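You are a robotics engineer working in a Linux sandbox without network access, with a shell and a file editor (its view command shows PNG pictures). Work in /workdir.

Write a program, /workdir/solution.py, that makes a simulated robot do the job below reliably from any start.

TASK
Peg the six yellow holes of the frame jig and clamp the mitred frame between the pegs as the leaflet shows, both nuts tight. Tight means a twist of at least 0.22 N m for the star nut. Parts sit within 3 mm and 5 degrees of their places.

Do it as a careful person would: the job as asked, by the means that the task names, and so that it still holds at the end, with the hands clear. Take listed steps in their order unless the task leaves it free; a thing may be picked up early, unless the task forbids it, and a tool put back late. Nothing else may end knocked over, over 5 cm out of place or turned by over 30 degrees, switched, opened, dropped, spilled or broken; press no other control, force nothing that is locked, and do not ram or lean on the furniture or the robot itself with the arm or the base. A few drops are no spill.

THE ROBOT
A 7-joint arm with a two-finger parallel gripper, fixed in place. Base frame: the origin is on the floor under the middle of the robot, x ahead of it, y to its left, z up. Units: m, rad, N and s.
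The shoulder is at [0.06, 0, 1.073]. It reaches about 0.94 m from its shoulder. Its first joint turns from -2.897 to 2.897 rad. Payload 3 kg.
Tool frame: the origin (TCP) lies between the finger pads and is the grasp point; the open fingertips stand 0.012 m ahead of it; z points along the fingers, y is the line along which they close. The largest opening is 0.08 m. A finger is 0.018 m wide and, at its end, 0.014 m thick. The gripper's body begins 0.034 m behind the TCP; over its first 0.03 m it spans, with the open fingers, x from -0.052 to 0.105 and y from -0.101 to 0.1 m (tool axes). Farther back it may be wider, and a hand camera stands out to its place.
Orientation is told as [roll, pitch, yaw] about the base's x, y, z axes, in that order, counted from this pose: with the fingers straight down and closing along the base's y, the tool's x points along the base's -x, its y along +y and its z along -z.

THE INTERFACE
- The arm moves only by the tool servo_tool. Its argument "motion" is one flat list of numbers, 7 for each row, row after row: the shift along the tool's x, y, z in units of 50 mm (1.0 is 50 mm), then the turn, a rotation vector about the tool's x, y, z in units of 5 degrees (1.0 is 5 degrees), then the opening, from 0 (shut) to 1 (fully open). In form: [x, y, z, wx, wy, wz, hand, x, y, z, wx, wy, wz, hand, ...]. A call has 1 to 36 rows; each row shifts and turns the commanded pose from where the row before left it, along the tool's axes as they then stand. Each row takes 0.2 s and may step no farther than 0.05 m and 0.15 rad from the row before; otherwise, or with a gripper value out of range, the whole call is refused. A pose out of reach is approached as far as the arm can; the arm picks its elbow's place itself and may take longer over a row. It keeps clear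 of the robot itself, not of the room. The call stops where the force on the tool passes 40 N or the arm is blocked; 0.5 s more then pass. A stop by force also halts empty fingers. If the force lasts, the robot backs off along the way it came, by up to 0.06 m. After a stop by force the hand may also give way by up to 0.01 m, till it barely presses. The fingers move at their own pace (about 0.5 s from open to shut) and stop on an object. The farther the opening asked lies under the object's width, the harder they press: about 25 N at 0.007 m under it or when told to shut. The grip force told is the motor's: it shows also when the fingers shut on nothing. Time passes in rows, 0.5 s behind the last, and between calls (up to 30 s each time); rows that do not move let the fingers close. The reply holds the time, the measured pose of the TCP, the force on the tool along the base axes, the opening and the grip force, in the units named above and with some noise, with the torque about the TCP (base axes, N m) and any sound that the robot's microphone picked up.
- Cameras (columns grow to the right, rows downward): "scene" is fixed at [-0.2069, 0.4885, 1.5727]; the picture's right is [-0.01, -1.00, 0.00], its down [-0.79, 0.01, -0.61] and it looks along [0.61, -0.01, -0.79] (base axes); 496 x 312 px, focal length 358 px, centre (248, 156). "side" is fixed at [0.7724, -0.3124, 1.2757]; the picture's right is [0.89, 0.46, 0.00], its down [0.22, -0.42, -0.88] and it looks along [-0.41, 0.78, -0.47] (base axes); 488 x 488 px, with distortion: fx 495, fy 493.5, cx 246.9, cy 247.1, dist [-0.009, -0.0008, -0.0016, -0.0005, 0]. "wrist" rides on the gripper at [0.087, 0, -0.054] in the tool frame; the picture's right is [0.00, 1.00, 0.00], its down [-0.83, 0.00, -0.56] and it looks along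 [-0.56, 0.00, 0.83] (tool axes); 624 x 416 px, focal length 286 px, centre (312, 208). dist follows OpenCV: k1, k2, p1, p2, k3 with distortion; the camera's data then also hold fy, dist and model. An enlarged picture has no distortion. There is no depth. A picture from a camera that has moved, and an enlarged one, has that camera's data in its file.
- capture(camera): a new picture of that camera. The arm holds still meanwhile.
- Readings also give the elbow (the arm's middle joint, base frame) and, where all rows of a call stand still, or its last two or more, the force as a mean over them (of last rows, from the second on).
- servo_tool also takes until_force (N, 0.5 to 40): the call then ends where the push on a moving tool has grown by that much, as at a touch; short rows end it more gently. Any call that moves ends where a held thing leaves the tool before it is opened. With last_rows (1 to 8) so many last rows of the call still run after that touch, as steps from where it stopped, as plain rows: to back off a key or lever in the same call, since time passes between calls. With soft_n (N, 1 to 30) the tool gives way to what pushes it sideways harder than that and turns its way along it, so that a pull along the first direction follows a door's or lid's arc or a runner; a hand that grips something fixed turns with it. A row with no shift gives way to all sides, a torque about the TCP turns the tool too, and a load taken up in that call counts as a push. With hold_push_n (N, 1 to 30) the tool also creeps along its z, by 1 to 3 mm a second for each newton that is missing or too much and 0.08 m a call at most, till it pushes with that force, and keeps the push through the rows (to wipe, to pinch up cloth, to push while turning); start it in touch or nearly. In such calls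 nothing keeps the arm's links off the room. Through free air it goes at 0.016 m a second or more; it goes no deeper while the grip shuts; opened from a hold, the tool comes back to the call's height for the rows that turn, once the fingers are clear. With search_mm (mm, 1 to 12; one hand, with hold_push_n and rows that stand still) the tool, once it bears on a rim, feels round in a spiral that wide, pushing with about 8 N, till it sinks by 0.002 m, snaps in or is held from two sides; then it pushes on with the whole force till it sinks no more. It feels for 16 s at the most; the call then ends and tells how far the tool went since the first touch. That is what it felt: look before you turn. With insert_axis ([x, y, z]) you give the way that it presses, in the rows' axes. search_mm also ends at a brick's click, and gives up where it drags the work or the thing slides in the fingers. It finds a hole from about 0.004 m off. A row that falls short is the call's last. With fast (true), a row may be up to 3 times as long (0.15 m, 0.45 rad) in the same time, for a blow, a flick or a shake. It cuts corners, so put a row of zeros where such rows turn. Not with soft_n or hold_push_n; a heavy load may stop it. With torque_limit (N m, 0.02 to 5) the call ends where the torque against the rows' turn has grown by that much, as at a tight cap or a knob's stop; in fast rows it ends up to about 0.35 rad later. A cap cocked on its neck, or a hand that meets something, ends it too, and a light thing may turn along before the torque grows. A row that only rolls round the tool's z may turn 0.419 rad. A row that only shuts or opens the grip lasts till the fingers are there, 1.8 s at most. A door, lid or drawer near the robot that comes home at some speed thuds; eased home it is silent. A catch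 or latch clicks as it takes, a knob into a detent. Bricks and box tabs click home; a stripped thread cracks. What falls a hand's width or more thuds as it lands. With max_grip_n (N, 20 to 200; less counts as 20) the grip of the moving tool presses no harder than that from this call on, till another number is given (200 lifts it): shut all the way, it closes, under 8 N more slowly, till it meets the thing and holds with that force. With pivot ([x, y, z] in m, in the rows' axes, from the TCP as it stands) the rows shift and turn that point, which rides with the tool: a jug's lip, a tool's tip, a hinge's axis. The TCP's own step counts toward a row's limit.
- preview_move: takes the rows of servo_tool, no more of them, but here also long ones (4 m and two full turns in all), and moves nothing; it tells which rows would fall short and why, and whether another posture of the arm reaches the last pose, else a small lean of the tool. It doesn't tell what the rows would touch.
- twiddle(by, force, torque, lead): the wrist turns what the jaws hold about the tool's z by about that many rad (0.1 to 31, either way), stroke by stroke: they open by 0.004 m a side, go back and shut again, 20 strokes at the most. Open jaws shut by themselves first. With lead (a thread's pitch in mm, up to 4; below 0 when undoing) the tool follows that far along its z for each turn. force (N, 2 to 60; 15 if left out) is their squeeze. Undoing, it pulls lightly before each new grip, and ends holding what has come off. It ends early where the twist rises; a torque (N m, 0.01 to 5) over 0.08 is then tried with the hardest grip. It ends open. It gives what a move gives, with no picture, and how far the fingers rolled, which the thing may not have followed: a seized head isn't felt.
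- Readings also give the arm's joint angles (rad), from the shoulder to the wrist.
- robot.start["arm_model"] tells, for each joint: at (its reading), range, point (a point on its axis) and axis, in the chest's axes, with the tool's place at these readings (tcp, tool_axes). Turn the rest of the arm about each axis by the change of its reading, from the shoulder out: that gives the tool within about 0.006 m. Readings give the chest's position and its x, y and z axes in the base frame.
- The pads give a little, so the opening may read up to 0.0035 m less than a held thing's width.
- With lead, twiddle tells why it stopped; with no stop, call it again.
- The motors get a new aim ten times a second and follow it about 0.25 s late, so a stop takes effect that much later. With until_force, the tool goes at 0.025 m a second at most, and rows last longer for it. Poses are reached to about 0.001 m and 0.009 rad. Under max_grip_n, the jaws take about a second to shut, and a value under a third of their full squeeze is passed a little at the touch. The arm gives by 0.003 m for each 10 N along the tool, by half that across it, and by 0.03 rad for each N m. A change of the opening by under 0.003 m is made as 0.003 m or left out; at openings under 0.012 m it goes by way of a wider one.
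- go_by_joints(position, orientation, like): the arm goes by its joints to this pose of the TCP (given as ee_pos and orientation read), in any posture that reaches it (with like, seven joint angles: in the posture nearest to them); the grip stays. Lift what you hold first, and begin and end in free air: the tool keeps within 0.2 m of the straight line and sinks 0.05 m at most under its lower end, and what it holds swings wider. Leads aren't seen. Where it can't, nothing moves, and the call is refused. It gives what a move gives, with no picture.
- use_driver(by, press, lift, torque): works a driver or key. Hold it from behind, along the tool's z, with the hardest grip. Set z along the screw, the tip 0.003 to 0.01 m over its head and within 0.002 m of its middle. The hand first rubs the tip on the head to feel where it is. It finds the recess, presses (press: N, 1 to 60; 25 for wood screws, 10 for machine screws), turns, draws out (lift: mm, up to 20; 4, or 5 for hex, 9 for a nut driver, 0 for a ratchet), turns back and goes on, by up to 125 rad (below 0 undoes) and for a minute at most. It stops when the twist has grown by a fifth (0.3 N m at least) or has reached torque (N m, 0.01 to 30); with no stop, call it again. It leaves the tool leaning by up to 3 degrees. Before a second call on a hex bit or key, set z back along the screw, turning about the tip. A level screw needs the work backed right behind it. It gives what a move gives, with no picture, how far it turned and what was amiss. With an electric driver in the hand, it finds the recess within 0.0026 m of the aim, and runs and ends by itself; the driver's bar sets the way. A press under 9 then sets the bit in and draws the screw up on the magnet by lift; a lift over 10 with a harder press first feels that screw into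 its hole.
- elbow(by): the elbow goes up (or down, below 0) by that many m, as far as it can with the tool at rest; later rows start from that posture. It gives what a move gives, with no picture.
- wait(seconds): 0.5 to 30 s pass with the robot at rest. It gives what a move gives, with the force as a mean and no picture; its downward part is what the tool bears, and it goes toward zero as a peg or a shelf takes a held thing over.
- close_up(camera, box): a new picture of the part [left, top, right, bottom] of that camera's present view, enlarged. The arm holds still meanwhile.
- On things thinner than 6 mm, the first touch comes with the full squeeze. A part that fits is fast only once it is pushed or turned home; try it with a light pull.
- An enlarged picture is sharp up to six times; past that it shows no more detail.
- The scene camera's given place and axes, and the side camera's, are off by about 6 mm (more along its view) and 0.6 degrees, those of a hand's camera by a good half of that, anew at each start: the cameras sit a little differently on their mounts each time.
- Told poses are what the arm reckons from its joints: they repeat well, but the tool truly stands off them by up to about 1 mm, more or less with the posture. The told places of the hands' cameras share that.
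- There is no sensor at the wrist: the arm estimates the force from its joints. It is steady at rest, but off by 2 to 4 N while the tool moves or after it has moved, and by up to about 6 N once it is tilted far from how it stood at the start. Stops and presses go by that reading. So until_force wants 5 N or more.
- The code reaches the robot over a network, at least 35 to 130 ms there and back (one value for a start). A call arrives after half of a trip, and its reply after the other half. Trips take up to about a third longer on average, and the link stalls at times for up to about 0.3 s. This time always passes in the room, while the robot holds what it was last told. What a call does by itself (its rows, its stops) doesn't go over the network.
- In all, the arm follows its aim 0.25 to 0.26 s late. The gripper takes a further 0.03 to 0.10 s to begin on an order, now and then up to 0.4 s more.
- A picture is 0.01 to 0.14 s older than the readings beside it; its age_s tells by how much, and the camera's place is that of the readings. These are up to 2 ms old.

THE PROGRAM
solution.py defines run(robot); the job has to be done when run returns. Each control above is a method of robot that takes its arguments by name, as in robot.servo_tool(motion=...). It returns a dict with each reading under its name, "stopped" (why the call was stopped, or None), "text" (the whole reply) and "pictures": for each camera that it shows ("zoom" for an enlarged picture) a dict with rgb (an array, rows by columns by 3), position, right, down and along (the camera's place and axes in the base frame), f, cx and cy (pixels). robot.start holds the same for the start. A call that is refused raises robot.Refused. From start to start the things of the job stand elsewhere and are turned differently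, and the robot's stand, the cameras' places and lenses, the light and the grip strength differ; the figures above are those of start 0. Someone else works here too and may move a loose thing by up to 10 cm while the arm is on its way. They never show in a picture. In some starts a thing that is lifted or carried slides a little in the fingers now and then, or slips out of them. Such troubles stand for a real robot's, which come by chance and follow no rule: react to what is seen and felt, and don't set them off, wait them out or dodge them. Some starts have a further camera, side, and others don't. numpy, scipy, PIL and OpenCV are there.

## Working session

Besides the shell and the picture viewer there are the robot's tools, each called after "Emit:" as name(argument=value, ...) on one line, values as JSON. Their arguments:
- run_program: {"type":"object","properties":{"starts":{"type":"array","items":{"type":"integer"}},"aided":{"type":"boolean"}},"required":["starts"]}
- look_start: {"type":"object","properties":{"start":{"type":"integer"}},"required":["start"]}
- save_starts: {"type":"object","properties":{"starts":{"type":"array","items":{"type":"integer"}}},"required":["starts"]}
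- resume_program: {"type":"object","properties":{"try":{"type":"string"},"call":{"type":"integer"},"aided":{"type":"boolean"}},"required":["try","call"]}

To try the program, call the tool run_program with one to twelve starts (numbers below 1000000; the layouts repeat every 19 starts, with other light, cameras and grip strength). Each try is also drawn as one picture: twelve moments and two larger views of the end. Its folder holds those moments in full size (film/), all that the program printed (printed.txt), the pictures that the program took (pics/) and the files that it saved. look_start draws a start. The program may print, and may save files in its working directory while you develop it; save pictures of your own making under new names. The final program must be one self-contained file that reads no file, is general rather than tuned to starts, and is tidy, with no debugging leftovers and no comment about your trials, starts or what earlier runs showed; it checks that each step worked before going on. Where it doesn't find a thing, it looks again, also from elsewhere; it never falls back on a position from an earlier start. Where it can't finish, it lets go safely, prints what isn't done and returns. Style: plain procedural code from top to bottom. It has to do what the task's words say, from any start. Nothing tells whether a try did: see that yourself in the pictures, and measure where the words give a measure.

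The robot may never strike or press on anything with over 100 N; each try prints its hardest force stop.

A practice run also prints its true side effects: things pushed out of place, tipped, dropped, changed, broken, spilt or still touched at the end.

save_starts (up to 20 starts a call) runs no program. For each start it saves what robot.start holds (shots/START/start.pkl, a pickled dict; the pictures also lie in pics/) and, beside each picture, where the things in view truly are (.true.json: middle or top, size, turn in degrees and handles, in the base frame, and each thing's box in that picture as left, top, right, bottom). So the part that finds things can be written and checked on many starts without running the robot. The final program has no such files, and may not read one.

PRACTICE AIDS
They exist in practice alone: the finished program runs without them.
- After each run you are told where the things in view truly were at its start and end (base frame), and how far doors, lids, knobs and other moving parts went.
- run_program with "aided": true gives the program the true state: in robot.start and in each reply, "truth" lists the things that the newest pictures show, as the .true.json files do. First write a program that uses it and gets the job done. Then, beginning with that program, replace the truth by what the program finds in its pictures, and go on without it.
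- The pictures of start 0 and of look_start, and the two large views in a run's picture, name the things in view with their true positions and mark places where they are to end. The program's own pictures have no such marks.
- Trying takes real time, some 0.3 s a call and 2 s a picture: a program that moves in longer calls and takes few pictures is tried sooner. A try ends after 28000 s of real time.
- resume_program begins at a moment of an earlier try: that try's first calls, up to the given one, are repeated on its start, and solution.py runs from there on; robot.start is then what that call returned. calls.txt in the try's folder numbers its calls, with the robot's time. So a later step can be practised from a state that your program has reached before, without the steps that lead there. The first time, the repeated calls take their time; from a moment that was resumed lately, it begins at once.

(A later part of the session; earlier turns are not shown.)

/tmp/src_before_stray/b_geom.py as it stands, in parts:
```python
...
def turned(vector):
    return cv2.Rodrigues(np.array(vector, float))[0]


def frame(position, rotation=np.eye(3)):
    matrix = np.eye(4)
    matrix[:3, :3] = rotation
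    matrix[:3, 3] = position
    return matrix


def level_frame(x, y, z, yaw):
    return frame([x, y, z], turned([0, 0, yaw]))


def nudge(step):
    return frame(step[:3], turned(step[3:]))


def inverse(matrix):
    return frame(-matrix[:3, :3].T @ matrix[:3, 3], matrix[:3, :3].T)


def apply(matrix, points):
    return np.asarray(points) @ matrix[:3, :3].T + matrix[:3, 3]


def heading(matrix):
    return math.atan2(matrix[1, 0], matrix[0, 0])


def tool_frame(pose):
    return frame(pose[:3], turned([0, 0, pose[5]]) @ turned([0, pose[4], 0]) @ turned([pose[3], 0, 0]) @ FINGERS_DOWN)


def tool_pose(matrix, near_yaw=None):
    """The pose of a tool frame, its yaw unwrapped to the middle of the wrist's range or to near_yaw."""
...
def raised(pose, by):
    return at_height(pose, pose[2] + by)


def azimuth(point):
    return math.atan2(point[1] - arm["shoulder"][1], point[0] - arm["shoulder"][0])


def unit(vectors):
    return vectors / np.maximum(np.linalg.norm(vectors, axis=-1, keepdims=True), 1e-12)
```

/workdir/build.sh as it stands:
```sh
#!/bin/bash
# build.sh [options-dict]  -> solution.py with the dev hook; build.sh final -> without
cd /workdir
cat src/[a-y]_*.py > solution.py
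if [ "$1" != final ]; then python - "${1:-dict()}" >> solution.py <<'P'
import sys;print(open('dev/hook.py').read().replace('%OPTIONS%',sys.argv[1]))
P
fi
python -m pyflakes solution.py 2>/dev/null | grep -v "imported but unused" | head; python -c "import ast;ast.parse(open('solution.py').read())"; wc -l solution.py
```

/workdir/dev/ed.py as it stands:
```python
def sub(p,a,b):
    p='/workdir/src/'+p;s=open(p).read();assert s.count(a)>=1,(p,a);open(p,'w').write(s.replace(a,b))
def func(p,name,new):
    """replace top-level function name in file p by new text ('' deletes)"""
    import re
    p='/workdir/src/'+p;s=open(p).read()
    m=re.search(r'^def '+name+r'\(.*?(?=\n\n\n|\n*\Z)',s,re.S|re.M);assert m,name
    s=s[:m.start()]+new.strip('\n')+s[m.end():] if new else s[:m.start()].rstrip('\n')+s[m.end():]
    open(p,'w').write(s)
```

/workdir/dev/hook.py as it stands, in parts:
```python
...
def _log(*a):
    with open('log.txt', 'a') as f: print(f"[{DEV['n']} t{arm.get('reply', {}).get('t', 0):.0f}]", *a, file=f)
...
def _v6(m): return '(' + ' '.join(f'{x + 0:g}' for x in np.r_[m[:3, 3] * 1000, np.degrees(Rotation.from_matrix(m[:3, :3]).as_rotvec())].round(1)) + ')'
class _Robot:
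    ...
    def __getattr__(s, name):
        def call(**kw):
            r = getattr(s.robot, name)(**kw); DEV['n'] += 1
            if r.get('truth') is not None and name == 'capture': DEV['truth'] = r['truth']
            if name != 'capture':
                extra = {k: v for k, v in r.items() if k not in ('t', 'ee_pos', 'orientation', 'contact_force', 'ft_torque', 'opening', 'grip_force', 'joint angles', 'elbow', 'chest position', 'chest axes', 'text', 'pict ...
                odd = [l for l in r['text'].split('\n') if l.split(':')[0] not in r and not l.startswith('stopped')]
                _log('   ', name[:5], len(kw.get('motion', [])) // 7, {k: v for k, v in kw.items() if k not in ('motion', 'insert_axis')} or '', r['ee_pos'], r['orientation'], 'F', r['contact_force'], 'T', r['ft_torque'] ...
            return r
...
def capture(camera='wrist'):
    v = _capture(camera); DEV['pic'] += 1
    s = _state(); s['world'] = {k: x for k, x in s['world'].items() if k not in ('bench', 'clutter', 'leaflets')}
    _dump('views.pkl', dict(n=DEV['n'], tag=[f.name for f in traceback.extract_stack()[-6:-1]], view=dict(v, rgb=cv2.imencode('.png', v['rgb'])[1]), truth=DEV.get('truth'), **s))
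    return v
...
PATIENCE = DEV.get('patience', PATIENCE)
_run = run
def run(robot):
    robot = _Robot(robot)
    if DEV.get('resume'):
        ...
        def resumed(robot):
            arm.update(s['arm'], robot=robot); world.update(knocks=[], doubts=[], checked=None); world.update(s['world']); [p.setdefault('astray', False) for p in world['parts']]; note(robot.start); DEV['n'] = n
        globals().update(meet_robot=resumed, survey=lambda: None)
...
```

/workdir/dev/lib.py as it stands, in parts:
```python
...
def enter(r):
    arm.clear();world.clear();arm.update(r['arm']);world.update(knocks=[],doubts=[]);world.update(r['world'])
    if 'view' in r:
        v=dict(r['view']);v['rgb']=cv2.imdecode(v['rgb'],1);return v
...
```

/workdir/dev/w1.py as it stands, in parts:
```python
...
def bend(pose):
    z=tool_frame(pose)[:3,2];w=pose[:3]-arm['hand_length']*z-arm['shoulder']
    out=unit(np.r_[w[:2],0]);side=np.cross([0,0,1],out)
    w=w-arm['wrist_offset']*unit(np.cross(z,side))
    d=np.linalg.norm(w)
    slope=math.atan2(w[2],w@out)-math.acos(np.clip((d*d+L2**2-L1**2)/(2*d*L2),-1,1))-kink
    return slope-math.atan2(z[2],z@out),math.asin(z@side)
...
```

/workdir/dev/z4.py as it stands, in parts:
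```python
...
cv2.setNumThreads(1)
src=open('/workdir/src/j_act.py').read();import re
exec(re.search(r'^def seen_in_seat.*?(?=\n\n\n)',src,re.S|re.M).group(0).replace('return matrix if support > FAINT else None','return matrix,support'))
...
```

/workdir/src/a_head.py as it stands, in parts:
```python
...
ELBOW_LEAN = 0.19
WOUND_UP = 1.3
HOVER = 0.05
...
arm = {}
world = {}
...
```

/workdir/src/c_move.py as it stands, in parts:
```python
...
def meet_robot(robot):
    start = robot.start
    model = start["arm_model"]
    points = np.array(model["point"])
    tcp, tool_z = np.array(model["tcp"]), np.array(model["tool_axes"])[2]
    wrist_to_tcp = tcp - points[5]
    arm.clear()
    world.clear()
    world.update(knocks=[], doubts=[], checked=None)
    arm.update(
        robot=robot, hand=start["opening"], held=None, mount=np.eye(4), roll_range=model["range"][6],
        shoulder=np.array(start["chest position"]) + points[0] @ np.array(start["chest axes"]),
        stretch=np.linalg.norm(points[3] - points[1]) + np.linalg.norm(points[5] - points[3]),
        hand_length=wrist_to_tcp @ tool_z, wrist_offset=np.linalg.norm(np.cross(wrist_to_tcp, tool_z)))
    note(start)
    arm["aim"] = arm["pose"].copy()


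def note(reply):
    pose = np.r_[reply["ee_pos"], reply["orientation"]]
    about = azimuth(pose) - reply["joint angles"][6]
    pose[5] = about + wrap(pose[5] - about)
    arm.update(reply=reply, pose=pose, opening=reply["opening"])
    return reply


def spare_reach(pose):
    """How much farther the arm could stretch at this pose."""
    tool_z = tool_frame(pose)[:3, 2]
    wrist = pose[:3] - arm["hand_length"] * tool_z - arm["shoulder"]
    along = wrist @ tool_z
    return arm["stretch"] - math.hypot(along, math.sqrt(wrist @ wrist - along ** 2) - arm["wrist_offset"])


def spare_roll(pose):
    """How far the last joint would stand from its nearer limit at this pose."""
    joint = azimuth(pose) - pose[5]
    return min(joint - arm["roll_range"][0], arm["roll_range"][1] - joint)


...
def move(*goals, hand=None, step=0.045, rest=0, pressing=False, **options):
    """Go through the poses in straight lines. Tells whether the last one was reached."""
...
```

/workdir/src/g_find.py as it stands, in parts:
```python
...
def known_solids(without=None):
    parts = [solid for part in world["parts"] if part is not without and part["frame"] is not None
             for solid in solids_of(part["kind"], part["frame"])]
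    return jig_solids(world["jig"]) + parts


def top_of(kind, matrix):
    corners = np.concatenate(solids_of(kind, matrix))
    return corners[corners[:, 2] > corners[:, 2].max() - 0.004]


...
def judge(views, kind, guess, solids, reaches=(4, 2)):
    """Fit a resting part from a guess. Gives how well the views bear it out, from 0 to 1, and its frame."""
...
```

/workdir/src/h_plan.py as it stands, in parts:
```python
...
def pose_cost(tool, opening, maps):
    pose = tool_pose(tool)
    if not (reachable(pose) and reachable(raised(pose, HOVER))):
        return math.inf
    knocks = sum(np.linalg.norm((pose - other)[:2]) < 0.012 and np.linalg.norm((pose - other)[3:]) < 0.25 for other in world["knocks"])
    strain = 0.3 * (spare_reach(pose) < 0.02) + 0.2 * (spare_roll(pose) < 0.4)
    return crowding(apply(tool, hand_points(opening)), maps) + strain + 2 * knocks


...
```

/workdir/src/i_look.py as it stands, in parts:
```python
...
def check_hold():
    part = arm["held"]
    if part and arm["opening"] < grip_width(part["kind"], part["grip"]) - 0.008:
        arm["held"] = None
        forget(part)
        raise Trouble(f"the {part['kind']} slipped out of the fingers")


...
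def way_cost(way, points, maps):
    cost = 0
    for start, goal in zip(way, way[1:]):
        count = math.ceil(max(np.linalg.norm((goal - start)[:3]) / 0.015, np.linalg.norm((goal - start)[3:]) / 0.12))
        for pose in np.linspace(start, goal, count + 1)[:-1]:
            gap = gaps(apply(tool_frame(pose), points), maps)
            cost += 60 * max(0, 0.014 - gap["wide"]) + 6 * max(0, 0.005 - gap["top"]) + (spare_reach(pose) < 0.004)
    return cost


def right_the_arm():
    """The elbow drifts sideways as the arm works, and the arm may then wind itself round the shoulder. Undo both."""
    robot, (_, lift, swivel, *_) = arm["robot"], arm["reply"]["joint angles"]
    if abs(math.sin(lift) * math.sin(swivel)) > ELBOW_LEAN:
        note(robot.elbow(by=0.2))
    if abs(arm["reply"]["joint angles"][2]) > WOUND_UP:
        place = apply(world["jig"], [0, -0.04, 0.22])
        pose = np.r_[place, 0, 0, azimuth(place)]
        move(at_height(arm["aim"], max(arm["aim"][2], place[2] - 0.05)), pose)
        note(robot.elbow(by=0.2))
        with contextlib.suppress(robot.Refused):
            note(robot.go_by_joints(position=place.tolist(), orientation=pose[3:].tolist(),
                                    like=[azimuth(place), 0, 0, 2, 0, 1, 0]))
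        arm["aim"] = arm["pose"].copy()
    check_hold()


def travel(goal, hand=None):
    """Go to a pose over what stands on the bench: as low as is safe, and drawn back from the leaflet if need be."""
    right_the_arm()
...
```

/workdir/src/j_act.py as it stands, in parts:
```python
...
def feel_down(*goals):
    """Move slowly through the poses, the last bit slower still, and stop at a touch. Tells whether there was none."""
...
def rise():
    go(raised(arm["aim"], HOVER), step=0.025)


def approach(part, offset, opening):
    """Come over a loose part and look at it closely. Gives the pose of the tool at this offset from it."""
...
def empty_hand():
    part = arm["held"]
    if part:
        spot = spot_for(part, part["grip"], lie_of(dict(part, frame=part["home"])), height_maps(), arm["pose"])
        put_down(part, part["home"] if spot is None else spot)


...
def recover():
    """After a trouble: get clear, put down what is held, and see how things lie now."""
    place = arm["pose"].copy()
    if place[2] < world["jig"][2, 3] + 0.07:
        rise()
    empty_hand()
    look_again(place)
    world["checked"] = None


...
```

```bash
cd /workdir; cat dev/ed.py; cp -r src /tmp/src_031; python - <<'P'
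exec(open('dev/ed.py').read())
sub('c_move.py','''    wrist_to_tcp = tcp - points[5]
''','''    wrist_to_tcp, forearm = tcp - points[5], points[5] - points[3]
''')
sub('c_move.py','''        stretch=np.linalg.norm(points[3] - points[1]) + np.linalg.norm(points[5] - points[3]),
''','''        upper_arm=np.linalg.norm(points[3] - points[1]), forearm=np.linalg.norm(forearm),
        kink=math.acos(unit(forearm) @ model["axis"][4]),
''')
sub('c_move.py','''    return arm["stretch"] - math.hypot(along, math.sqrt(wrist @ wrist - along ** 2) - arm["wrist_offset"])
''','''    return arm["upper_arm"] + arm["forearm"] - math.hypot(along, math.sqrt(wrist @ wrist - along ** 2) - arm["wrist_offset"])


def spare_bend(pose):
    """How well the wrist stays bent at this pose. Where it comes straight, as near the robot, it may turn over."""
    tool_z, upper, fore = tool_frame(pose)[:3, 2], arm["upper_arm"], arm["forearm"]
    wrist = pose[:3] - arm["hand_length"] * tool_z - arm["shoulder"]
    out = unit(wrist[:2] @ [1, 1j] + np.zeros(1))[0]
    level = (tool_z[:2] @ [1, 1j]) / out
    hand = unit(np.array([level.real + 1j * tool_z[2]]))[0]
    wrist = np.linalg.norm(wrist[:2]) + 1j * wrist[2] - 1j * hand * arm["wrist_offset"]
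    fold = math.acos(np.clip((abs(wrist) ** 2 + fore ** 2 - upper ** 2) / (2 * abs(wrist) * fore), -1, 1))
    return np.angle(wrist / hand) - fold - arm["kink"] - abs(level.imag)
''')
P
python - <<'P'
import re
s=open('/workdir/src/c_move.py').read()
a=s.index('def spare_bend');b=s.index('def spare_roll')
s=s[:a]+'''def spare_bend(pose):
    """How well the wrist stays bent at this pose. Where it comes straight, as near the robot, it may turn over."""
    tool_z, upper, fore = tool_frame(pose)[:3, 2], arm["upper_arm"], arm["forearm"]
    wrist = pose[:3] - arm["hand_length"] * tool_z
    level = turned([0, 0, -azimuth(wrist)])
    (out, _, up), (ahead, aside, down) = level @ (wrist - arm["shoulder"]), level @ tool_z
    slope = math.atan2(down, ahead)
    out, up = out + arm["wrist_offset"] * math.sin(slope), up - arm["wrist_offset"] * math.cos(slope)
    span = math.hypot(out, up)
    fold = math.acos(np.clip((span ** 2 + fore ** 2 - upper ** 2) / (2 * span * fore), -1, 1))
    return math.atan2(up, out) - fold - arm["kink"] - slope - abs(aside)


'''+s[b:]
open('/workdir/src/c_move.py','w').write(s)
exec(open('/workdir/dev/ed.py').read())
sub('h_plan.py','''    strain = 0.3 * (spare_reach(pose) < 0.02) + 0.2 * (spare_roll(pose) < 0.4)
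''','''    strain = 0.3 * (spare_reach(pose) < 0.02) + 0.2 * (spare_roll(pose) < 0.4) + 8 * max(0, 0.15 - spare_bend(pose)) ** 2
''')
sub('i_look.py','''            cost += 60 * max(0, 0.014 - gap["wide"]) + 6 * max(0, 0.005 - gap["top"]) + (spare_reach(pose) < 0.004)
''','''            cost += 60 * max(0, 0.014 - gap["wide"]) + 6 * max(0, 0.005 - gap["top"])
            cost += (spare_reach(pose) < 0.004) + 0.2 * max(0, 0.35 - spare_bend(pose))
''')
func('i_look.py','right_the_arm','''def right_the_arm():
    """As the arm works its elbow drifts sideways, and it may wind itself round the shoulder or the wrist. Undo that."""
    robot, (_, lift, swivel, _, twist, *_) = arm["robot"], arm["reply"]["joint angles"]
    if abs(math.sin(lift) * math.sin(swivel)) > ELBOW_LEAN and abs(twist) < WOUND_UP:
        note(robot.elbow(by=0.2))
    if np.abs(arm["reply"]["joint angles"])[[2, 4]].max() > WOUND_UP:
        place = apply(world["jig"], [0, -0.04, 0.22])
        pose, hinge = np.r_[place, 0, 0, azimuth(place)], level_frame(*arm["shoulder"], azimuth(arm["aim"]))
        swing = max(0, place[2] - 0.05 - arm["aim"][2]) / np.linalg.norm((arm["aim"][:3] - arm["shoulder"])[:2])
        move(tool_pose(hinge @ nudge([0, 0, 0, 0, -0.85 * swing, 0]) @ inverse(hinge) @ tool_frame(arm["aim"]), arm["aim"][5]))
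        if abs(twist) < WOUND_UP:
            move(pose)
            note(robot.elbow(by=0.2))
        with contextlib.suppress(robot.Refused):
            note(robot.go_by_joints(position=place.tolist(), orientation=pose[3:].tolist(),
                                    like=[azimuth(place), 0, 0, 2, 0, 1, 0]))
        arm["aim"] = arm["pose"].copy()
    check_hold()
''')
sub('j_act.py','''    if place[2] < world["jig"][2, 3] + 0.07:
        rise()
    empty_hand()''','''    if place[2] < world["jig"][2, 3] + 0.07:
        move(raised(arm["aim"], HOVER), step=0.025)
    empty_hand()''')
sub('../dev/hook.py',"np.round(r['joint angles'], 2)[[0, 1, 2, 4]].tolist()","np.round(r['joint angles'], 2).tolist()")
sub('../dev/hook.py',"arm.update(s['arm'], robot=robot);","_meet(robot); arm.update(s['arm'], robot=robot);")
sub('../dev/hook.py',"_run = run\n","_run = run\n_meet = lambda r, f=meet_robot: (f(type('R', (), dict(start=pickle.load(open('/workdir/shots/0/start.pkl', 'rb')))), ))\n")
sub('../dev/lib.py',"arm.clear();world.clear();arm.update(r['arm']);","arm.clear();world.clear();arm.update(upper_arm=.3266,forearm=.39277,kink=.21167);arm.update(r['arm']);")
P
cd /workdir; python - <<'P'
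exec(open('dev/w1.py').read().split('rows=[]')[0])
for p in ([.38,0,.76,0,0,0],[.38,0,.76,0,.25,1.57],[.5,.3,.8,0,.9,0.5],[.5,.3,.8,0,.9,3.5],[.2,.7,.8,0,-.3,2.5]):
    p=np.array(p);print(bend(p),spare_bend(p))
P
./build.sh "dict(resume=('031_start33',180),stop='bridge',do='spare_bend=lambda p:1')"
```

```text
def sub(p,a,b):
    p='/workdir/src/'+p;s=open(p).read();assert s.count(a)>=1,(p,a);open(p,'w').write(s.replace(a,b))
def func(p,name,new):
    """replace top-level function name in file p by new text ('' deletes)"""
    import re
    p='/workdir/src/'+p;s=open(p).read()
    m=re.search(r'^def '+name+r'\(.*?(?=\n\n\n|\n*\Z)',s,re.S|re.M);assert m,name
    s=s[:m.start()]+new.strip('\n')+s[m.end():] if new else s[:m.start()].rstrip('\n')+s[m.end():]
    open(p,'w').write(s)
0.3266001990201476 0.39276914339087277 0.21166678899157046 0.207 0.08794117351957502
(0.984568390780002, 0.0)
(-0.0431951743333987, 0.0) -0.04319517433339892
(-0.003966916671337861, -0.24677180757706185) -0.24824175649504202
(1.7211543587574043, 0.0590564355447422) 1.662132245380294
(-0.9633174036005994, -0.2661282237681636) -1.2263153451264206
(0.601733754893739, 0.2797794544049574) 0.32559006959243725
2055 solution.py
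```

Emit:
resume_program(try="031_start33", call=180)

```text
start 33: the program ran to its end; ended at 317 s after 20 calls; force stops 0; side effects: none; picture: runs/032_start33/film.png
truly, at the start (base frame, m): locating peg middle [0.405, 0.085, 0.772], turned -90.0 degrees; locating peg middle [0.453, 0.085, 0.772], turned -90.0 degrees; locating peg middle [0.501, 0.085, 0.772], turned -90.0 degrees; locating peg middle [0.549, 0.085, 0.772], turned -90.0 degrees; locating peg middle [0.597, 0.085, 0.772], turned -90.0 degrees; locating peg middle [0.645, 0.085, 0.772], turned -90.0 degrees; long mitred tube middle [0.636, 0.132, 0.75], turned 0.0 degrees; long mitred tube middle [0.597, 0.183, 0.75], turned -4.0 degrees; short mitred tube middle [0.403, -0.003, 0.75], turned -126.0 degrees; short mitred tube middle [0.445, 0.178, 0.75], turned -88.0 degrees; clamp bridge middle [0.454, -0.338, 0.748], turned -10.0 degrees; clamp bridge middle [0.685, -0.288, 0.748], turned 18.0 degrees; star nut middle [0.513, -0.302, 0.751], turned -81.0 degrees; star nut middle [0.603, -0.35, 0.751], turned -112.0 degrees; pointed upright middle [0.472, -0.46, 0.752], turned -90.0 degrees; left fixture clamp lever middle [0.445, -0.611, 0.892], turned to 98.0 degrees (shut 0.0, open 98.0)
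truly, at the end (base frame, m): locating peg middle [0.57, -0.01, 0.788], turned -91.0 degrees; locating peg middle [0.62, -0.06, 0.788], turned -90.0 degrees; locating peg middle [0.62, -0.16, 0.788], turned -90.0 degrees; locating peg middle [0.47, -0.06, 0.788], turned -90.0 degrees; locating peg middle [0.47, -0.16, 0.788], turned -90.0 degrees; locating peg middle [0.52, -0.21, 0.788], turned -89.0 degrees; long mitred tube middle [0.597, -0.11, 0.79], turned 91.0 degrees; long mitred tube middle [0.492, -0.11, 0.79], turned -90.0 degrees; short mitred tube middle [0.545, -0.187, 0.79], turned 1.0 degrees; short mitred tube middle [0.544, -0.032, 0.79], turned -180.0 degrees; clamp bridge middle [0.454, -0.338, 0.748], turned -10.0 degrees; clamp bridge middle [0.685, -0.288, 0.748], turned 18.0 degrees; star nut middle [0.513, -0.302, 0.751], turned -81.0 degrees; star nut middle [0.603, -0.35, 0.751], turned -112.0 degrees; pointed upright middle [0.472, -0.46, 0.752], turned -90.0 degrees; leaflet middle [0.878, -0.028, 0.873], turned -88.0 degrees
truly, parts that move: left fixture clamp lever turns from 0 (shut) to 98 (open) degrees: 98 at the start, 98 to 98 on the way, 98 at the end; left fixture clamp plunger slides from -1 (shut) to 14 (open) mm: 12.1 at the start, 12.1 to 12.1 on the way, 12.1 at the end
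```

```bash
cd /workdir; cut -c1-250 runs/032_start33/log.txt | head -24
```

```text
[180 t283] NEXT short tube real 290
[180 t283] PICK short tube (-75 -175 -30 0 0 180) grip (20 0 9 0 6.9 0) 0.036000000000000004
[181 t283]     servo 4  [0.4481, -0.0003, 0.9454] [0.4, -0.231, -1.667] F [-0.1, -0.9, -0.8] T [0.3, -0.16, 0.23] o 0.0255 J [0.5, 0.0, -0.16, 2.51, 2.3, -0.5, -0.45]  
[182 t284]     go_by 0 {'position': [0.5051961015743193, -0.1099994689186786, 0.9999283835157872], 'orientation': [0.0, 0.0, -0.24201771888190535], 'like': [-0.24201771888190535, 0, 0, 2, 0, 1, 0]} [0.5053, -0.1101, 0.9996] [-0.003, 0.0, -0.243] F [-
[183 t288]     servo 15  [0.3697, -0.0143, 0.8097] [-0.003, 0.115, 1.576] F [-0.1, -1.6, 0.2] T [0.22, -0.06, 0.09] o 0.0355 J [-0.13, 0.03, -0.02, 2.95, -0.68, 0.18, -1.05]  
[184 t292] CONFIRM short tube 1 True (-1.7 -0.4 -0.3 0 0 -0.5) 0.93 [1. 1.]
[185 t292]     servo 1  [0.3712, -0.0164, 0.7988] [-0.002, 0.115, 1.567] F [-0.5, -0.2, 0.7] T [0.02, -0.21, 0.23] o 0.0355 J [-0.13, 0.09, -0.05, 2.92, -0.79, 0.15, -0.96]  
[186 t293]     servo 10 {'until_force': 8} [0.3706, -0.0161, 0.7591] [0.0, 0.119, 1.56] F [-0.3, 0.7, 1.1] T [0.01, -0.11, 0.18] o 0.0355 J [-0.05, 0.29, -0.18, 2.81, -1.2, 0.07, -0.58]  
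[187 t296]     servo 1  [0.3705, -0.016, 0.7591] [0.001, 0.119, 1.56] F [-0.6, 0.8, 1.2] T [0.02, -0.12, 0.19] o 0.0196 J [-0.05, 0.29, -0.18, 2.81, -1.2, 0.07, -0.58]  
[188 t296]     servo 3  [0.3708, -0.0162, 0.8089] [0.001, 0.119, 1.56] F [-0.5, -0.3, -1.4] T [0.19, -0.12, 0.06] o 0.0196 J [-0.2, 0.04, 0.05, 2.94, -0.69, 0.19, -1.03]  
[189 t298]     servo 19  [0.5652, -0.1868, 0.8498] [-0.005, 0.117, 0.002] F [-2.0, 0.6, -1.6] T [-0.05, -0.33, 0.06] o 0.0196 J [-0.26, 0.37, -0.08, 2.18, -0.02, 0.7, -0.32]  
[190 t302] HOLD short tube (0.3 -0.2 -0.4 0 0.1 0.1) fits 4 0.9 0.97 jig (0.2 -0.2 -0.3 0.1 -0.1 0.1) part (77.1 -0.4 60.2 -0.3 -0.1 90.2) 
[191 t302]     servo 2  [0.5693, -0.1872, 0.846] [-0.001, -0.026, -0.004] F [0.1, -0.4, -2.2] T [0.12, 0.04, 0.2] o 0.0196 J [-0.3, 0.35, -0.05, 2.27, 0.05, 0.5, -0.39]  
[192 t303]     servo 7 {'until_force': 8} [0.5693, -0.1868, 0.8222] [0.0, -0.024, -0.004] F [-0.9, -0.6, -0.8] T [0.1, -0.21, 0.05] o 0.0196 J [-0.3, 0.41, -0.04, 2.26, 0.06, 0.45, -0.39]  
[193 t305]     servo 8  [0.5621, -0.1875, 0.8219] [0.0, -0.024, -0.002] F [1.8, 0.1, -1.4] T [0.09, -0.05, 0.11] o 0.0196 J [-0.31, 0.39, -0.04, 2.28, 0.06, 0.44, -0.4]  
[194 t308]     servo 6  [0.5613, -0.1875, 0.8282] [0.0, 0.258, -0.002] F [-0.4, 0.8, -1.4] T [-0.05, -0.11, 0.03] o 0.0196 J [-0.24, 0.46, -0.1, 2.08, -0.05, 0.85, -0.29]  
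[195 t309]     servo 5 {'until_force': 8} [0.5615, -0.1869, 0.8167] [0.0, 0.256, -0.002] F [-1.6, -1.2, -0.5] T [0.07, -0.24, 0.08] o 0.0196 J [-0.24, 0.48, -0.1, 2.08, -0.05, 0.82, -0.29]  
[196 t311]     servo 8  [0.5689, -0.1869, 0.817] [0.0, 0.256, -0.003] F [-3.3, -1.8, -2.2] T [-0.11, -0.36, 0.02] o 0.0196 J [-0.24, 0.5, -0.09, 2.05, -0.05, 0.84, -0.29]  
[197 t313]     servo 8 {'until_force': 8} [0.5662, -0.1868, 0.8] [0.005, 0.117, 0.004] F [-0.6, -0.6, -1.0] T [0.14, -0.22, 0.1] o 0.0196 J [-0.27, 0.48, -0.07, 2.16, -0.0, 0.61, -0.34]  
[198 t315]     servo 1  [0.5662, -0.1868, 0.8] [0.005, 0.115, 0.004] F [-0.7, -0.5, -0.1] T [0.13, -0.22, 0.1] o 0.0266 J [-0.27, 0.48, -0.07, 2.16, -0.0, 0.61, -0.34]  
[199 t316]     servo 3  [0.5656, -0.187, 0.8494] [0.005, 0.115, 0.004] F [-1.0, 0.9, -3.0] T [-0.11, -0.21, 0.2] o 0.0266 J [-0.27, 0.37, -0.08, 2.18, -0.01, 0.7, -0.34]  
[200 t317] CHECK short tube 0 True (0 -0.1 -0.1 0 0 0.4) [np.float64(0.91), np.float64(0.82)] 
[200 t317] NEXT bridge real 337
[200 t317] END real 337
```

```bash
cd /workdir; cat > dev/do_drag.py <<'P'
part=[p for p in world['parts'] if p['kind']=='bridge' and p['seat'] is None][0]
def _press(part,push,opening,side=0):
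    top = level_frame(*part["frame"][:2, 3], top_of('bridge', part["frame"])[:, 2].max(), heading(part["frame"]))
    tool=min([top @ tool_frame([0, 0, 0.012, 0, 0, y]) for y in (math.pi/2,-math.pi/2)],key=lambda t:abs(tool_pose(t)[5]-1))
    pose=approach(part,inverse(part['frame'])@tool,opening)
    feel_down(raised(pose,0.003));move(rest=8,hold_push_n=push,pressing=True)
def _after(part,by):
    arm['aim']=arm['pose'].copy();rise()
    before=part['frame'];best=None
    v=capture()
    for s in (0,0.5,1):
        m,M=judge([v],'bridge',frame(by*s)@before,known_solids(part),(8,4,2))
        if best is None or m>best[0]: best=(m,M)
    part['frame']=best[1];_log('MOVED',round(best[0],2),_v6(inverse(before)@best[1]))
ax=part['frame'][:3,0]*np.sign(part['frame'][:3,0]@world['jig'][:3,0])
_log('TEST A small steps');_press(part,9,0.03)
for k in range(8): move(arm['aim']+np.r_[ax*0.0015,0,0,0],rest=2,pressing=True)
_after(part,ax*0.012)
for name,push,op,sg,kw in (('B hold',6,0.03,-1,dict(hold_push_n=6)),('B2 hold',6,0.03,1,dict(hold_push_n=6)),('C plain',9,0.03,-1,dict(until_force=16)),('C2 plain',9,0.03,1,dict(until_force=16)),('D shut',9,0.0,-1,dict(until_force=16)),('D2 shut',9,0.0,1,dict(until_force=16))):
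    _log('TEST',name);_press(part,push,op)
    move(arm['aim']+np.r_[ax*0.025*sg,0,0,0],step=0.005,pressing=True,**kw)
    _after(part,ax*0.025*sg)
raise SystemExit
P
./build.sh "dict(resume=('031_start35',216),do=open('/workdir/dev/do_drag.py').read())"
```

```text
2055 solution.py
```

Emit:
resume_program(try="031_start35", call=216)

```text
start 35: the program ran to its end; ended at 824 s after 113 calls; force stops 0; side effects: none; picture: runs/033_start35/film.png
truly, at the start (base frame, m): locating peg middle [0.156, 0.488, 0.772], turned -45.0 degrees; locating peg middle [0.19, 0.522, 0.772], turned -45.0 degrees; locating peg middle [0.223, 0.556, 0.772], turned -45.0 degrees; locating peg middle [0.257, 0.59, 0.772], turned -45.0 degrees; locating peg middle [0.291, 0.624, 0.772], turned -45.0 degrees; locating peg middle [0.325, 0.658, 0.772], turned -45.0 degrees; long mitred tube middle [0.269, 0.67, 0.75], turned 48.0 degrees; long mitred tube middle [0.23, 0.767, 0.75], turned -133.0 degrees; short mitred tube middle [0.126, 0.54, 0.75], turned 48.0 degrees; short mitred tube middle [0.125, 0.635, 0.75], turned -154.0 degrees; clamp bridge middle [0.302, 0.314, 0.748], turned -117.0 degrees; clamp bridge middle [0.454, 0.207, 0.748], turned -96.0 degrees; star nut middle [0.566, 0.312, 0.751], turned -46.0 degrees; star nut middle [0.654, 0.382, 0.751], turned -124.0 degrees; pointed upright middle [0.589, 0.15, 0.752], turned -45.0 degrees
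truly, at the end (base frame, m): locating peg middle [0.304, 0.431, 0.788], turned -44.0 degrees; locating peg middle [0.339, 0.538, 0.788], turned -41.0 degrees; locating peg middle [0.375, 0.361, 0.788], turned -45.0 degrees; locating peg middle [0.41, 0.537, 0.788], turned -44.0 degrees; locating peg middle [0.446, 0.361, 0.788], turned -45.0 degrees; locating peg middle [0.481, 0.467, 0.788], turned -43.0 degrees; long mitred tube middle [0.355, 0.412, 0.79], turned -45.0 degrees; long mitred tube middle [0.43, 0.486, 0.79], turned 135.0 degrees; short mitred tube middle [0.447, 0.394, 0.79], turned 45.0 degrees; short mitred tube middle [0.338, 0.504, 0.79], turned -135.0 degrees; clamp bridge middle [0.364, 0.477, 0.808], turned -45.0 degrees; clamp bridge middle [0.42, 0.421, 0.808], turned -45.0 degrees; star nut middle [0.364, 0.477, 0.827], turned -88.0 degrees; star nut middle [0.421, 0.421, 0.827], turned -149.0 degrees; leaflet middle [0.55, 0.697, 0.873], turned -41.0 degrees; pointed upright middle [0.589, 0.15, 0.752], turned -45.0 degrees
truly, parts that move: left fixture clamp lever turns from 0 (shut) to 98 (open) degrees: 98 at the start, 98 to 98 on the way, 98 at the end
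Trying again: the bridge is not where it was.
The frame is clamped in the jig and both nuts are tight.
```

```bash
cd /workdir; sed 's/ J \[[^]]*\]//' runs/033_start35/log.txt | grep -v CONFIRM | awk '/TEST/{n=0} {n++} n==1||n>4' | cut -c1-230
```

```text
[216 t369] NEXT bridge real 363
[216 t369] TEST A small steps
[221 t375]     servo 8 {'hold_push_n': 9} [0.3033, 0.3144, 0.7685] [0.0, -0.002, 1.091] F [-2.8, -0.9, 7.3] T [-0.19, -0.35, -0.01] o 0.0308  
[222 t377]     servo 3  [0.3039, 0.3144, 0.7684] [0.0, -0.002, 1.093] F [-4.4, 0.8, 6.8] T [-0.13, -0.4, -0.01] o 0.0304  
[223 t378]     servo 3  [0.305, 0.314, 0.7684] [0.0, -0.002, 1.093] F [-5.1, 0.8, 6.5] T [-0.13, -0.53, -0.04] o 0.0302  
[224 t379]     servo 3  [0.3071, 0.3132, 0.7686] [0.0, -0.002, 1.093] F [-4.2, 1.5, 6.0] T [-0.06, -0.41, 0.07] o 0.0304  
[225 t380]     servo 3  [0.3081, 0.3122, 0.7686] [0.0, -0.002, 1.093] F [-4.6, 2.1, 5.4] T [-0.18, -0.44, 0.08] o 0.0304  
[226 t382]     servo 3  [0.3093, 0.3119, 0.7685] [0.0, -0.002, 1.093] F [-5.3, 1.4, 5.7] T [-0.14, -0.48, 0.05] o 0.0304  
[227 t383]     servo 3  [0.3108, 0.3111, 0.7685] [0.001, -0.002, 1.095] F [-4.8, 2.0, 5.1] T [-0.21, -0.45, 0.03] o 0.0304  
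[228 t384]     servo 3  [0.312, 0.3103, 0.7685] [0.0, -0.002, 1.095] F [-4.4, 2.2, 4.5] T [-0.16, -0.45, 0.09] o 0.0304  
[229 t385]     servo 3  [0.3134, 0.3095, 0.7685] [0.0, -0.002, 1.095] F [-4.6, 1.8, 4.9] T [-0.13, -0.39, 0.05] o 0.0304  
[230 t386]     servo 3  [0.3131, 0.3081, 0.8166] [0.003, 0.0, 1.091] F [-0.1, -0.6, -0.2] T [0.03, -0.03, 0.07] o 0.0308  
[231 t388] MOVED 0.99 (11.3 0.2 -0.3 0 0 -0.1)
[231 t388] TEST B hold
[236 t392]     servo 8 {'hold_push_n': 6} [0.3133, 0.3094, 0.7685] [0.0, 0.005, 1.086] F [-0.5, -1.3, 7.4] T [0.04, 0.01, 0.08] o 0.0308  
[237 t395]     servo 5 {'hold_push_n': 6} [0.2917, 0.3202, 0.7684] [0.0, 0.003, 1.084] F [2.0, -3.3, 8.2] T [0.13, 0.02, -0.01] o 0.0304  
[238 t396]     servo 3  [0.2913, 0.3203, 0.817] [0.0, 0.003, 1.084] F [0.7, 0.4, -1.7] T [-0.06, -0.01, -0.04] o 0.0308  
[239 t397] MOVED 0.65 (-13 0.9 -0.1 0 0 -0.1)
[239 t397] TEST B2 hold
[246 t402]     servo 15  [0.3047, 0.3166, 0.9089] [-0.002, 0.347, 0.017] F [-1.1, -0.5, 0.3] T [0.15, -0.08, 0.0] o 0.08  
[247 t406] TROUBLE the bridge is not where it was
[247 t406] LOOK AGAIN
[248 t406]     servo 8  [0.2982, 0.3082, 0.9611] [0.004, 0.346, 0.913] F [-1.3, 0.7, -1.0] T [0.15, -0.07, 0.0] o 0.08  
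[250 t409]     servo 8  [0.3071, 0.3064, 0.9609] [0.0, 0.349, 1.819] F [-1.7, 0.1, -0.5] T [0.04, -0.22, 0.01] o 0.08  
[252 t411]     servo 15  [0.2951, 0.3166, 0.961] [-0.003, 0.349, 0.01] F [-1.2, 0.4, 0.5] T [0.0, 0.01, 0.06] o 0.08  
[253 t415] FOUND bridge (25.6 -159.8 -32.5 0 0 17.3) 1.0 
[253 t415] REVIEW missing [] 1.6s
[253 t415] NEXT bridge real 413
[254 t415]     servo 9  [0.3942, 0.4501, 0.9426] [-0.004, 0.349, 0.932] F [-1.6, -0.6, 0.5] T [0.2, -0.21, -0.03] o 0.08  
[256 t419]     servo 8  [0.3922, 0.4508, 0.9429] [0.002, 0.351, 1.836] F [-1.1, 0.3, -0.7] T [0.13, -0.12, 0.02] o 0.08  
[258 t422]     servo 15  [0.3948, 0.4484, 0.9429] [0.007, 0.351, 0.033] F [-0.9, 0.6, -0.4] T [-0.02, 0.0, 0.04] o 0.08  
[259 t425] CHECK bridge 1 True (-1 0.7 0 0 0 -0.1) [np.float64(0.5), np.float64(1.0)] 
[259 t425] NEXT bridge real 422
[259 t425] STROKE bridge (25.6 -159.8 -32.5 0 0 17.3) (25.6 -159.8 -12.5 145 -106.6 0) (44.1 -185.5 -12.5 145 -106.6 0)
[260 t425]     servo 10  [0.298, 0.3175, 0.8169] [0.002, 0.004, 1.089] F [0.3, 0.2, -0.4] T [0.01, -0.06, -0.07] o 0.0305  
[262 t430]     servo 1  [0.2981, 0.3188, 0.8077] [0.001, 0.003, 1.086] F [0.1, -0.5, -0.3] T [0.01, 0.01, -0.13] o 0.0305  
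[263 t431]     servo 10 {'until_force': 8} [0.2981, 0.3189, 0.7696] [0.001, 0.003, 1.087] F [-0.7, 0.0, 1.6] T [0.02, -0.06, -0.03] o 0.0305  
[264 t433]     servo 8 {'hold_push_n': 9} [0.2979, 0.3187, 0.7685] [0.0, 0.002, 1.087] F [-1.5, -1.0, 7.6] T [-0.07, -0.16, 0.06] o 0.0305  
[265 t436]     servo 7 {'until_force': 16} [0.2929, 0.2883, 0.7685] [0.0, -0.002, 1.087] F [-2.1, 2.4, 6.3] T [-0.22, -0.09, -0.03] o 0.0304  
[266 t438]     servo 3  [0.2926, 0.2871, 0.816] [0.0, 0.0, 1.087] F [-0.6, 0.3, -0.8] T [0.08, -0.13, -0.06] o 0.0305  
[266 t439] LOOK AGAIN
[267 t439]     servo 5  [0.2857, 0.2782, 0.9595] [-0.002, 0.347, 0.887] F [-0.3, -0.7, -0.3] T [0.1, -0.03, -0.01] o 0.08  
[269 t440]     servo 8  [0.2952, 0.2765, 0.9597] [-0.001, 0.349, 1.793] F [-1.1, 0.0, -1.2] T [0.09, -0.11, 0.12] o 0.08  
[271 t443]     servo 15  [0.2827, 0.2868, 0.9603] [0.002, 0.354, -0.012] F [-0.3, -1.6, 0.4] T [0.18, -0.07, -0.13] o 0.08  
[272 t446] FOUND bridge (38.5 -177.4 -32.7 0 0 17.5) 1.0 
[272 t446] REVIEW missing [] 1.8s
[272 t446] NEXT bridge real 446
[272 t446] PICK bridge (38.5 -177.4 -32.7 0 0 17.5) grip (-8 0 7 0 0 0) 0.038
[273 t446]     servo 6  [0.2873, 0.2995, 0.804] [0.0, 0.004, -0.482] F [-0.8, 0.0, 0.9] T [0.04, -0.15, 0.05] o 0.0379  
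[275 t450]     servo 1  [0.2883, 0.2998, 0.7932] [0.0, 0.004, -0.482] F [-1.0, 0.4, 1.8] T [-0.1, -0.23, -0.02] o 0.0379  
[276 t451]     servo 10 {'until_force': 8} [0.288, 0.2996, 0.7527] [0.0, 0.004, -0.48] F [-0.8, 0.2, 1.6] T [0.12, -0.06, 0.11] o 0.0379  
[277 t454]     servo 1  [0.2881, 0.2996, 0.7527] [0.0, 0.004, -0.48] F [-0.8, 0.3, 1.5] T [0.0, -0.13, 0.07] o 0.0218  
[278 t455]     servo 3  [0.2879, 0.2993, 0.8034] [0.0, 0.004, -0.48] F [-0.7, 0.0, -2.8] T [0.05, -0.02, -0.14] o 0.0218  
[279 t456]     servo 16  [0.3595, 0.4716, 0.8637] [-0.002, 0.002, 0.785] F [-0.9, 0.2, -1.0] T [0.02, -0.04, -0.02] o 0.0218  
[280 t460] HOLD bridge (-0.4 -0.4 0.3 0 -0.3 0.1) fits 1 1.0 1.0 jig (0 0.2 -0.2 0 0 0) part (-39.4 -0.1 78.3 0.3 -0.5 90.1) 
[281 t460]     servo 1  [0.3586, 0.4717, 0.8483] [0.004, 0.009, 0.785] F [-0.5, -0.2, -0.6] T [0.11, -0.09, 0.0] o 0.0218  
[282 t461]     servo 9 {'until_force': 8} [0.3596, 0.4719, 0.8128] [0.004, 0.004, 0.786] F [0.3, 0.0, 1.4] T [0.13, -0.2, 0.0] o 0.0218  
[283 t463]     servo 1  [0.3593, 0.472, 0.8121] [-0.004, 0.011, 0.785] F [-0.7, -0.6, 0.7] T [0.05, -0.07, 0.05] o 0.0277  
[284 t464]     servo 3  [0.3589, 0.4716, 0.8622] [-0.004, 0.011, 0.785] F [-0.3, -0.4, -1.9] T [0.11, 0.01, -0.01] o 0.0278  
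[285 t465] CHECK bridge 0 True (0 -0.3 -0.4 0 0 0.1) [np.float64(1.0), np.float64(0.99)] 
[285 t465] NEXT nut real 467
[286 t465]     servo 4  [0.3938, 0.4497, 0.943] [0.004, 0.347, 0.93] F [-1.1, -0.5, 0.3] T [0.14, -0.19, -0.07] o 0.08  
[288 t467]     servo 8  [0.3928, 0.4509, 0.9428] [0.003, 0.351, 1.831] F [-0.7, -0.4, -1.3] T [0.16, -0.14, 0.09] o 0.08  
[290 t469]     servo 15  [0.3952, 0.4485, 0.9424] [0.002, 0.347, 0.031] F [-1.2, 0.4, 0.9] T [0.01, -0.08, 0.01] o 0.08  
[291 t473] CHECK bridge 1 True (-1 0.5 -0.2 0 0 -0.1) [np.float64(0.99), np.float64(0.97)] 
[291 t473] CHECK bridge 0 True (-0.5 -0.5 -0.4 0 0 0) [np.float64(0.97), np.float64(1.0)] 
[291 t473] NEXT nut real 475
[291 t473] PICK nut (219 25.5 -28.9 0 0 30.7) grip (0 0 5 0 0 0) 0.047009856485934975
[292 t473]     servo 7  [0.5662, 0.3115, 0.8062] [0.0, 0.002, -0.25] F [-0.7, -0.4, 1.0] T [0.03, -0.09, -0.03] o 0.047  
[294 t475]     servo 1  [0.5668, 0.3114, 0.7964] [0.0, 0.002, -0.258] F [0.1, 0.1, 1.6] T [0.06, -0.13, 0.06] o 0.047  
[295 t476]     servo 10 {'until_force': 8} [0.5666, 0.3117, 0.756] [0.0, 0.002, -0.258] F [-0.1, 0.1, 2.0] T [-0.02, 0.0, 0.0] o 0.047  
[296 t479]     servo 1  [0.5665, 0.3117, 0.7559] [0.0, 0.002, -0.258] F [-0.2, 0.2, 2.1] T [-0.02, 0.0, 0.0] o 0.0334  
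[297 t480]     servo 3  [0.5666, 0.3115, 0.8065] [0.0, 0.002, -0.257] F [-1.2, 0.2, -2.5] T [0.06, -0.14, -0.02] o 0.0334  
[298 t482]     elbow 0 {'by': 0.2} [0.5668, 0.3119, 0.8063] [0.0, 0.0, -0.258] F [0.1, 0.2, -1.3] T [0.09, -0.03, -0.03] o 0.0334 {'out of reach, approached as far as the arm can': 'row 1'} 
[299 t483]     servo 9  [0.3641, 0.4774, 0.8812] [0.0, -0.002, -0.262] F [0.3, 0.1, -0.8] T [-0.03, -0.03, 0.03] o 0.0334  
[300 t485] HOLD nut (0.7 -0.4 -0.8 0 0.2 0) fits 1 0.85 0.85 jig (0 0.3 -0.5 -0.1 -0.1 0) part (-39.7 -0.6 96.3 0.1 0 30) 
[301 t485]     servo 1  [0.3643, 0.4779, 0.8667] [0.0, -0.002, -0.262] F [-0.8, 0.7, 1.1] T [0.0, -0.1, 0.0] o 0.0334  
[302 t486]     servo 8 {'until_force': 8} [0.3649, 0.4774, 0.8394] [0.0, -0.002, -0.262] F [-1.6, -2.4, 4.3] T [0.01, -0.06, 0.12] o 0.0334  
[303 t488]     twidd 0 {'by': 31, 'lead': 1.25, 'torque': 0.4} [0.365, 0.4773, 0.8367] [-0.012, 0.007, -1.32] F [0.1, 1.0, -1.1] T [0.02, -0.06, -0.04] o 0.0514 {'fingers rolled': 16.755, 'strokes': 6} 
[304 t547]     twidd 0 {'by': 31, 'lead': 1.25, 'torque': 0.4} [0.3644, 0.478, 0.8347] [0.0, 0.01, -1.332] F [-0.9, -0.5, -0.1] T [0.11, -0.18, 0.05] o 0.0511 {'fingers rolled': 15.708, 'strokes': 6} 
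[305 t608]     twidd 0 {'by': 31, 'lead': 1.25, 'torque': 0.4} [0.3656, 0.4772, 0.833] [0.002, 0.003, -0.208] F [-0.7, 0.8, -0.1] T [-0.09, 0.05, 0.03] o 0.0512 {'stopped': 'the twist at the wrist rose to the torque asked for', 'f
[305 t642] TWIDDLE ('the twist at the wrist rose to the torque asked for', 37.908) 0.0512
[306 t642]     servo 1  [0.3656, 0.4772, 0.833] [0.002, 0.003, -0.206] F [-0.5, 0.8, -0.1] T [-0.09, 0.06, 0.03] o 0.0512  
[307 t643]     servo 3  [0.3653, 0.4771, 0.8829] [0.003, 0.003, -0.206] F [-0.3, 0.6, -0.6] T [0.06, 0.03, -0.04] o 0.0512  
[307 t644] NEXT nut real 665
[307 t644] PICK nut (232.9 137.6 -28.9 0 0 11.3) grip (0 0 5 0 0 0) 0.047009856485934975
[308 t644]     servo 8  [0.6548, 0.3805, 0.8059] [0.003, 0.0, -0.586] F [-2.5, 0.8, -1.0] T [0.05, -0.3, 0.0] o 0.0472  
[310 t646]     servo 1  [0.6548, 0.3809, 0.7962] [0.003, 0.002, -0.586] F [-1.4, 0.6, 1.1] T [0.03, -0.13, 0.02] o 0.0472  
[311 t647]     servo 10 {'until_force': 8} [0.655, 0.381, 0.7557] [0.001, 0.002, -0.586] F [-2.1, 0.1, 1.2] T [0.09, -0.15, -0.07] o 0.0472  
[312 t650]     servo 1  [0.6549, 0.3811, 0.7556] [0.002, 0.001, -0.58] F [-1.7, 0.1, 0.8] T [-0.01, -0.14, 0.01] o 0.0334  
[313 t651]     servo 3  [0.6547, 0.3815, 0.8054] [0.002, 0.001, -0.58] F [-0.6, -0.2, -1.1] T [0.12, 0.0, -0.01] o 0.0334  
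[314 t652]     servo 7  [0.4206, 0.4206, 0.8818] [0.002, 0.002, -0.264] F [-0.4, -1.0, -1.1] T [0.25, -0.05, -0.07] o 0.0334  
[315 t654] HOLD nut (0.4 -0.2 -0.5 0 0.2 0) fits 1 0.87 0.87 jig (-0.2 0.3 -0.5 -0.1 -0.1 0) part (40.1 -0.7 97.4 0.1 0.3 29.9) 
[316 t654]     servo 1  [0.4211, 0.4211, 0.8671] [-0.005, -0.004, -0.265] F [-1.8, -0.4, 1.2] T [0.13, -0.24, 0.05] o 0.0334  
[317 t655]     servo 8 {'until_force': 8} [0.4215, 0.4207, 0.8389] [-0.005, -0.002, -0.265] F [-0.4, -1.7, 2.4] T [0.05, -0.04, 0.06] o 0.0334 {'stopped': "stopped in row 8: the force on the tool changed by as much as was asked; t
[318 t658]     twidd 0 {'by': 31, 'lead': 1.25, 'torque': 0.4} [0.4216, 0.42, 0.8365] [-0.009, 0.009, -1.494] F [-0.5, 0.0, -0.5] T [0.02, -0.08, 0.01] o 0.0514 {'fingers rolled': 16.93, 'strokes': 6} 
[319 t718]     twidd 0 {'by': 31, 'lead': 1.25, 'torque': 0.4} [0.4212, 0.4219, 0.8338] [0.008, 0.018, -1.499] F [-0.8, -0.6, 0.1] T [0.16, -0.12, 0.12] o 0.0511 {'fingers rolled': 18.85, 'strokes': 7} 
[320 t787]     twidd 0 {'by': 31, 'lead': 1.25, 'torque': 0.4} [0.4221, 0.4207, 0.8337] [0.006, 0.0, -0.251] F [-1.2, -0.1, 0.0] T [0.09, -0.12, -0.01] o 0.0512 {'stopped': 'the twist at the wrist rose to the torque asked for', 'f
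[320 t811] TWIDDLE ('the twist at the wrist rose to the torque asked for', 38.136) 0.0512
[321 t811]     servo 1  [0.4221, 0.4207, 0.8337] [0.006, 0.0, -0.251] F [-1.1, -0.2, -0.2] T [0.1, -0.11, -0.01] o 0.0512  
[322 t812]     servo 3  [0.4215, 0.42, 0.8834] [0.006, -0.002, -0.251] F [-1.1, -1.0, -0.8] T [0.11, -0.14, 0.05] o 0.0512  
[323 t813]     servo 11  [0.3936, 0.4495, 0.9423] [0.002, 0.345, 0.93] F [0.1, -0.6, 0.4] T [0.26, 0.02, -0.03] o 0.08  
[325 t816]     servo 8  [0.3923, 0.4502, 0.9426] [-0.002, 0.346, 1.834] F [-1.4, 0.2, -1.2] T [0.07, -0.15, -0.01] o 0.08  
[327 t819]     servo 15  [0.395, 0.4489, 0.9427] [0.005, 0.351, 0.033] F [-1.2, -0.2, 1.1] T [0.05, 0.0, -0.03] o 0.08  
[328 t822] CHECK peg 5 True (-0.1 -0.4 -0.2 0 0 0) [np.float64(0.87), np.float64(0.89)] 
[328 t822] CHECK peg 2 True (-0.3 -0.3 0.1 0 0 0) [np.float64(0.89), np.float64(0.97)] 
[328 t822] CHECK peg 4 True (0.3 -0.3 -0.1 0 0 0) [np.float64(0.97), np.float64(0.9)] 
[328 t822] CHECK peg 0 True (-0.1 0 -0.2 0 0 0) [np.float64(0.9), np.float64(0.92)] 
[328 t822] CHECK peg 3 True (0.3 -0.3 0 0 0 0) [np.float64(0.92), np.float64(0.93)] 
[328 t822] CHECK peg 1 True (-0.2 0.3 0 0 0 0) [np.float64(0.93), np.float64(0.91)] 
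[328 t822] CHECK long tube 1 True (0 0.5 -0.3 0 0 0) [np.float64(0.91), np.float64(0.84)] 
[328 t822] CHECK long tube 0 True (0 -0.3 -0.1 0 0 0.2) [np.float64(0.84), np.float64(0.65)] 
[328 t822] CHECK short tube 1 True (0 -0.1 -0.3 0 0 0) [np.float64(0.65), np.float64(0.7)] 
[328 t822] CHECK short tube 0 True (0 0.4 -0.3 0 0 0) [np.float64(0.7), np.float64(1.0)] 
[328 t822] CHECK bridge 1 True (-1 0.7 -0.2 0 0 -0.1) [np.float64(1.0), np.float64(1.0)] 
[328 t822] CHECK bridge 0 True (-0.6 -0.3 -0.4 0 0 0) [np.float64(1.0), np.float64(1.0)] 
[328 t822] CHECK nut 1 True (0 -0.1 0.1 0 0 14.5) [np.float64(1.0), np.float64(0.81)] 
[328 t822] CHECK nut 0 True (-0.1 -0.1 0.1 0 0 13.6) [np.float64(0.81), np.float64(0.87)] 
[328 t822] FAULTS []
[329 t822]     servo 1  [0.3948, 0.449, 0.9427] [0.005, 0.351, 0.035] F [-1.1, -0.1, 1.3] T [0.05, 0.0, -0.02] o 0.08  
[329 t824] END real 870
```

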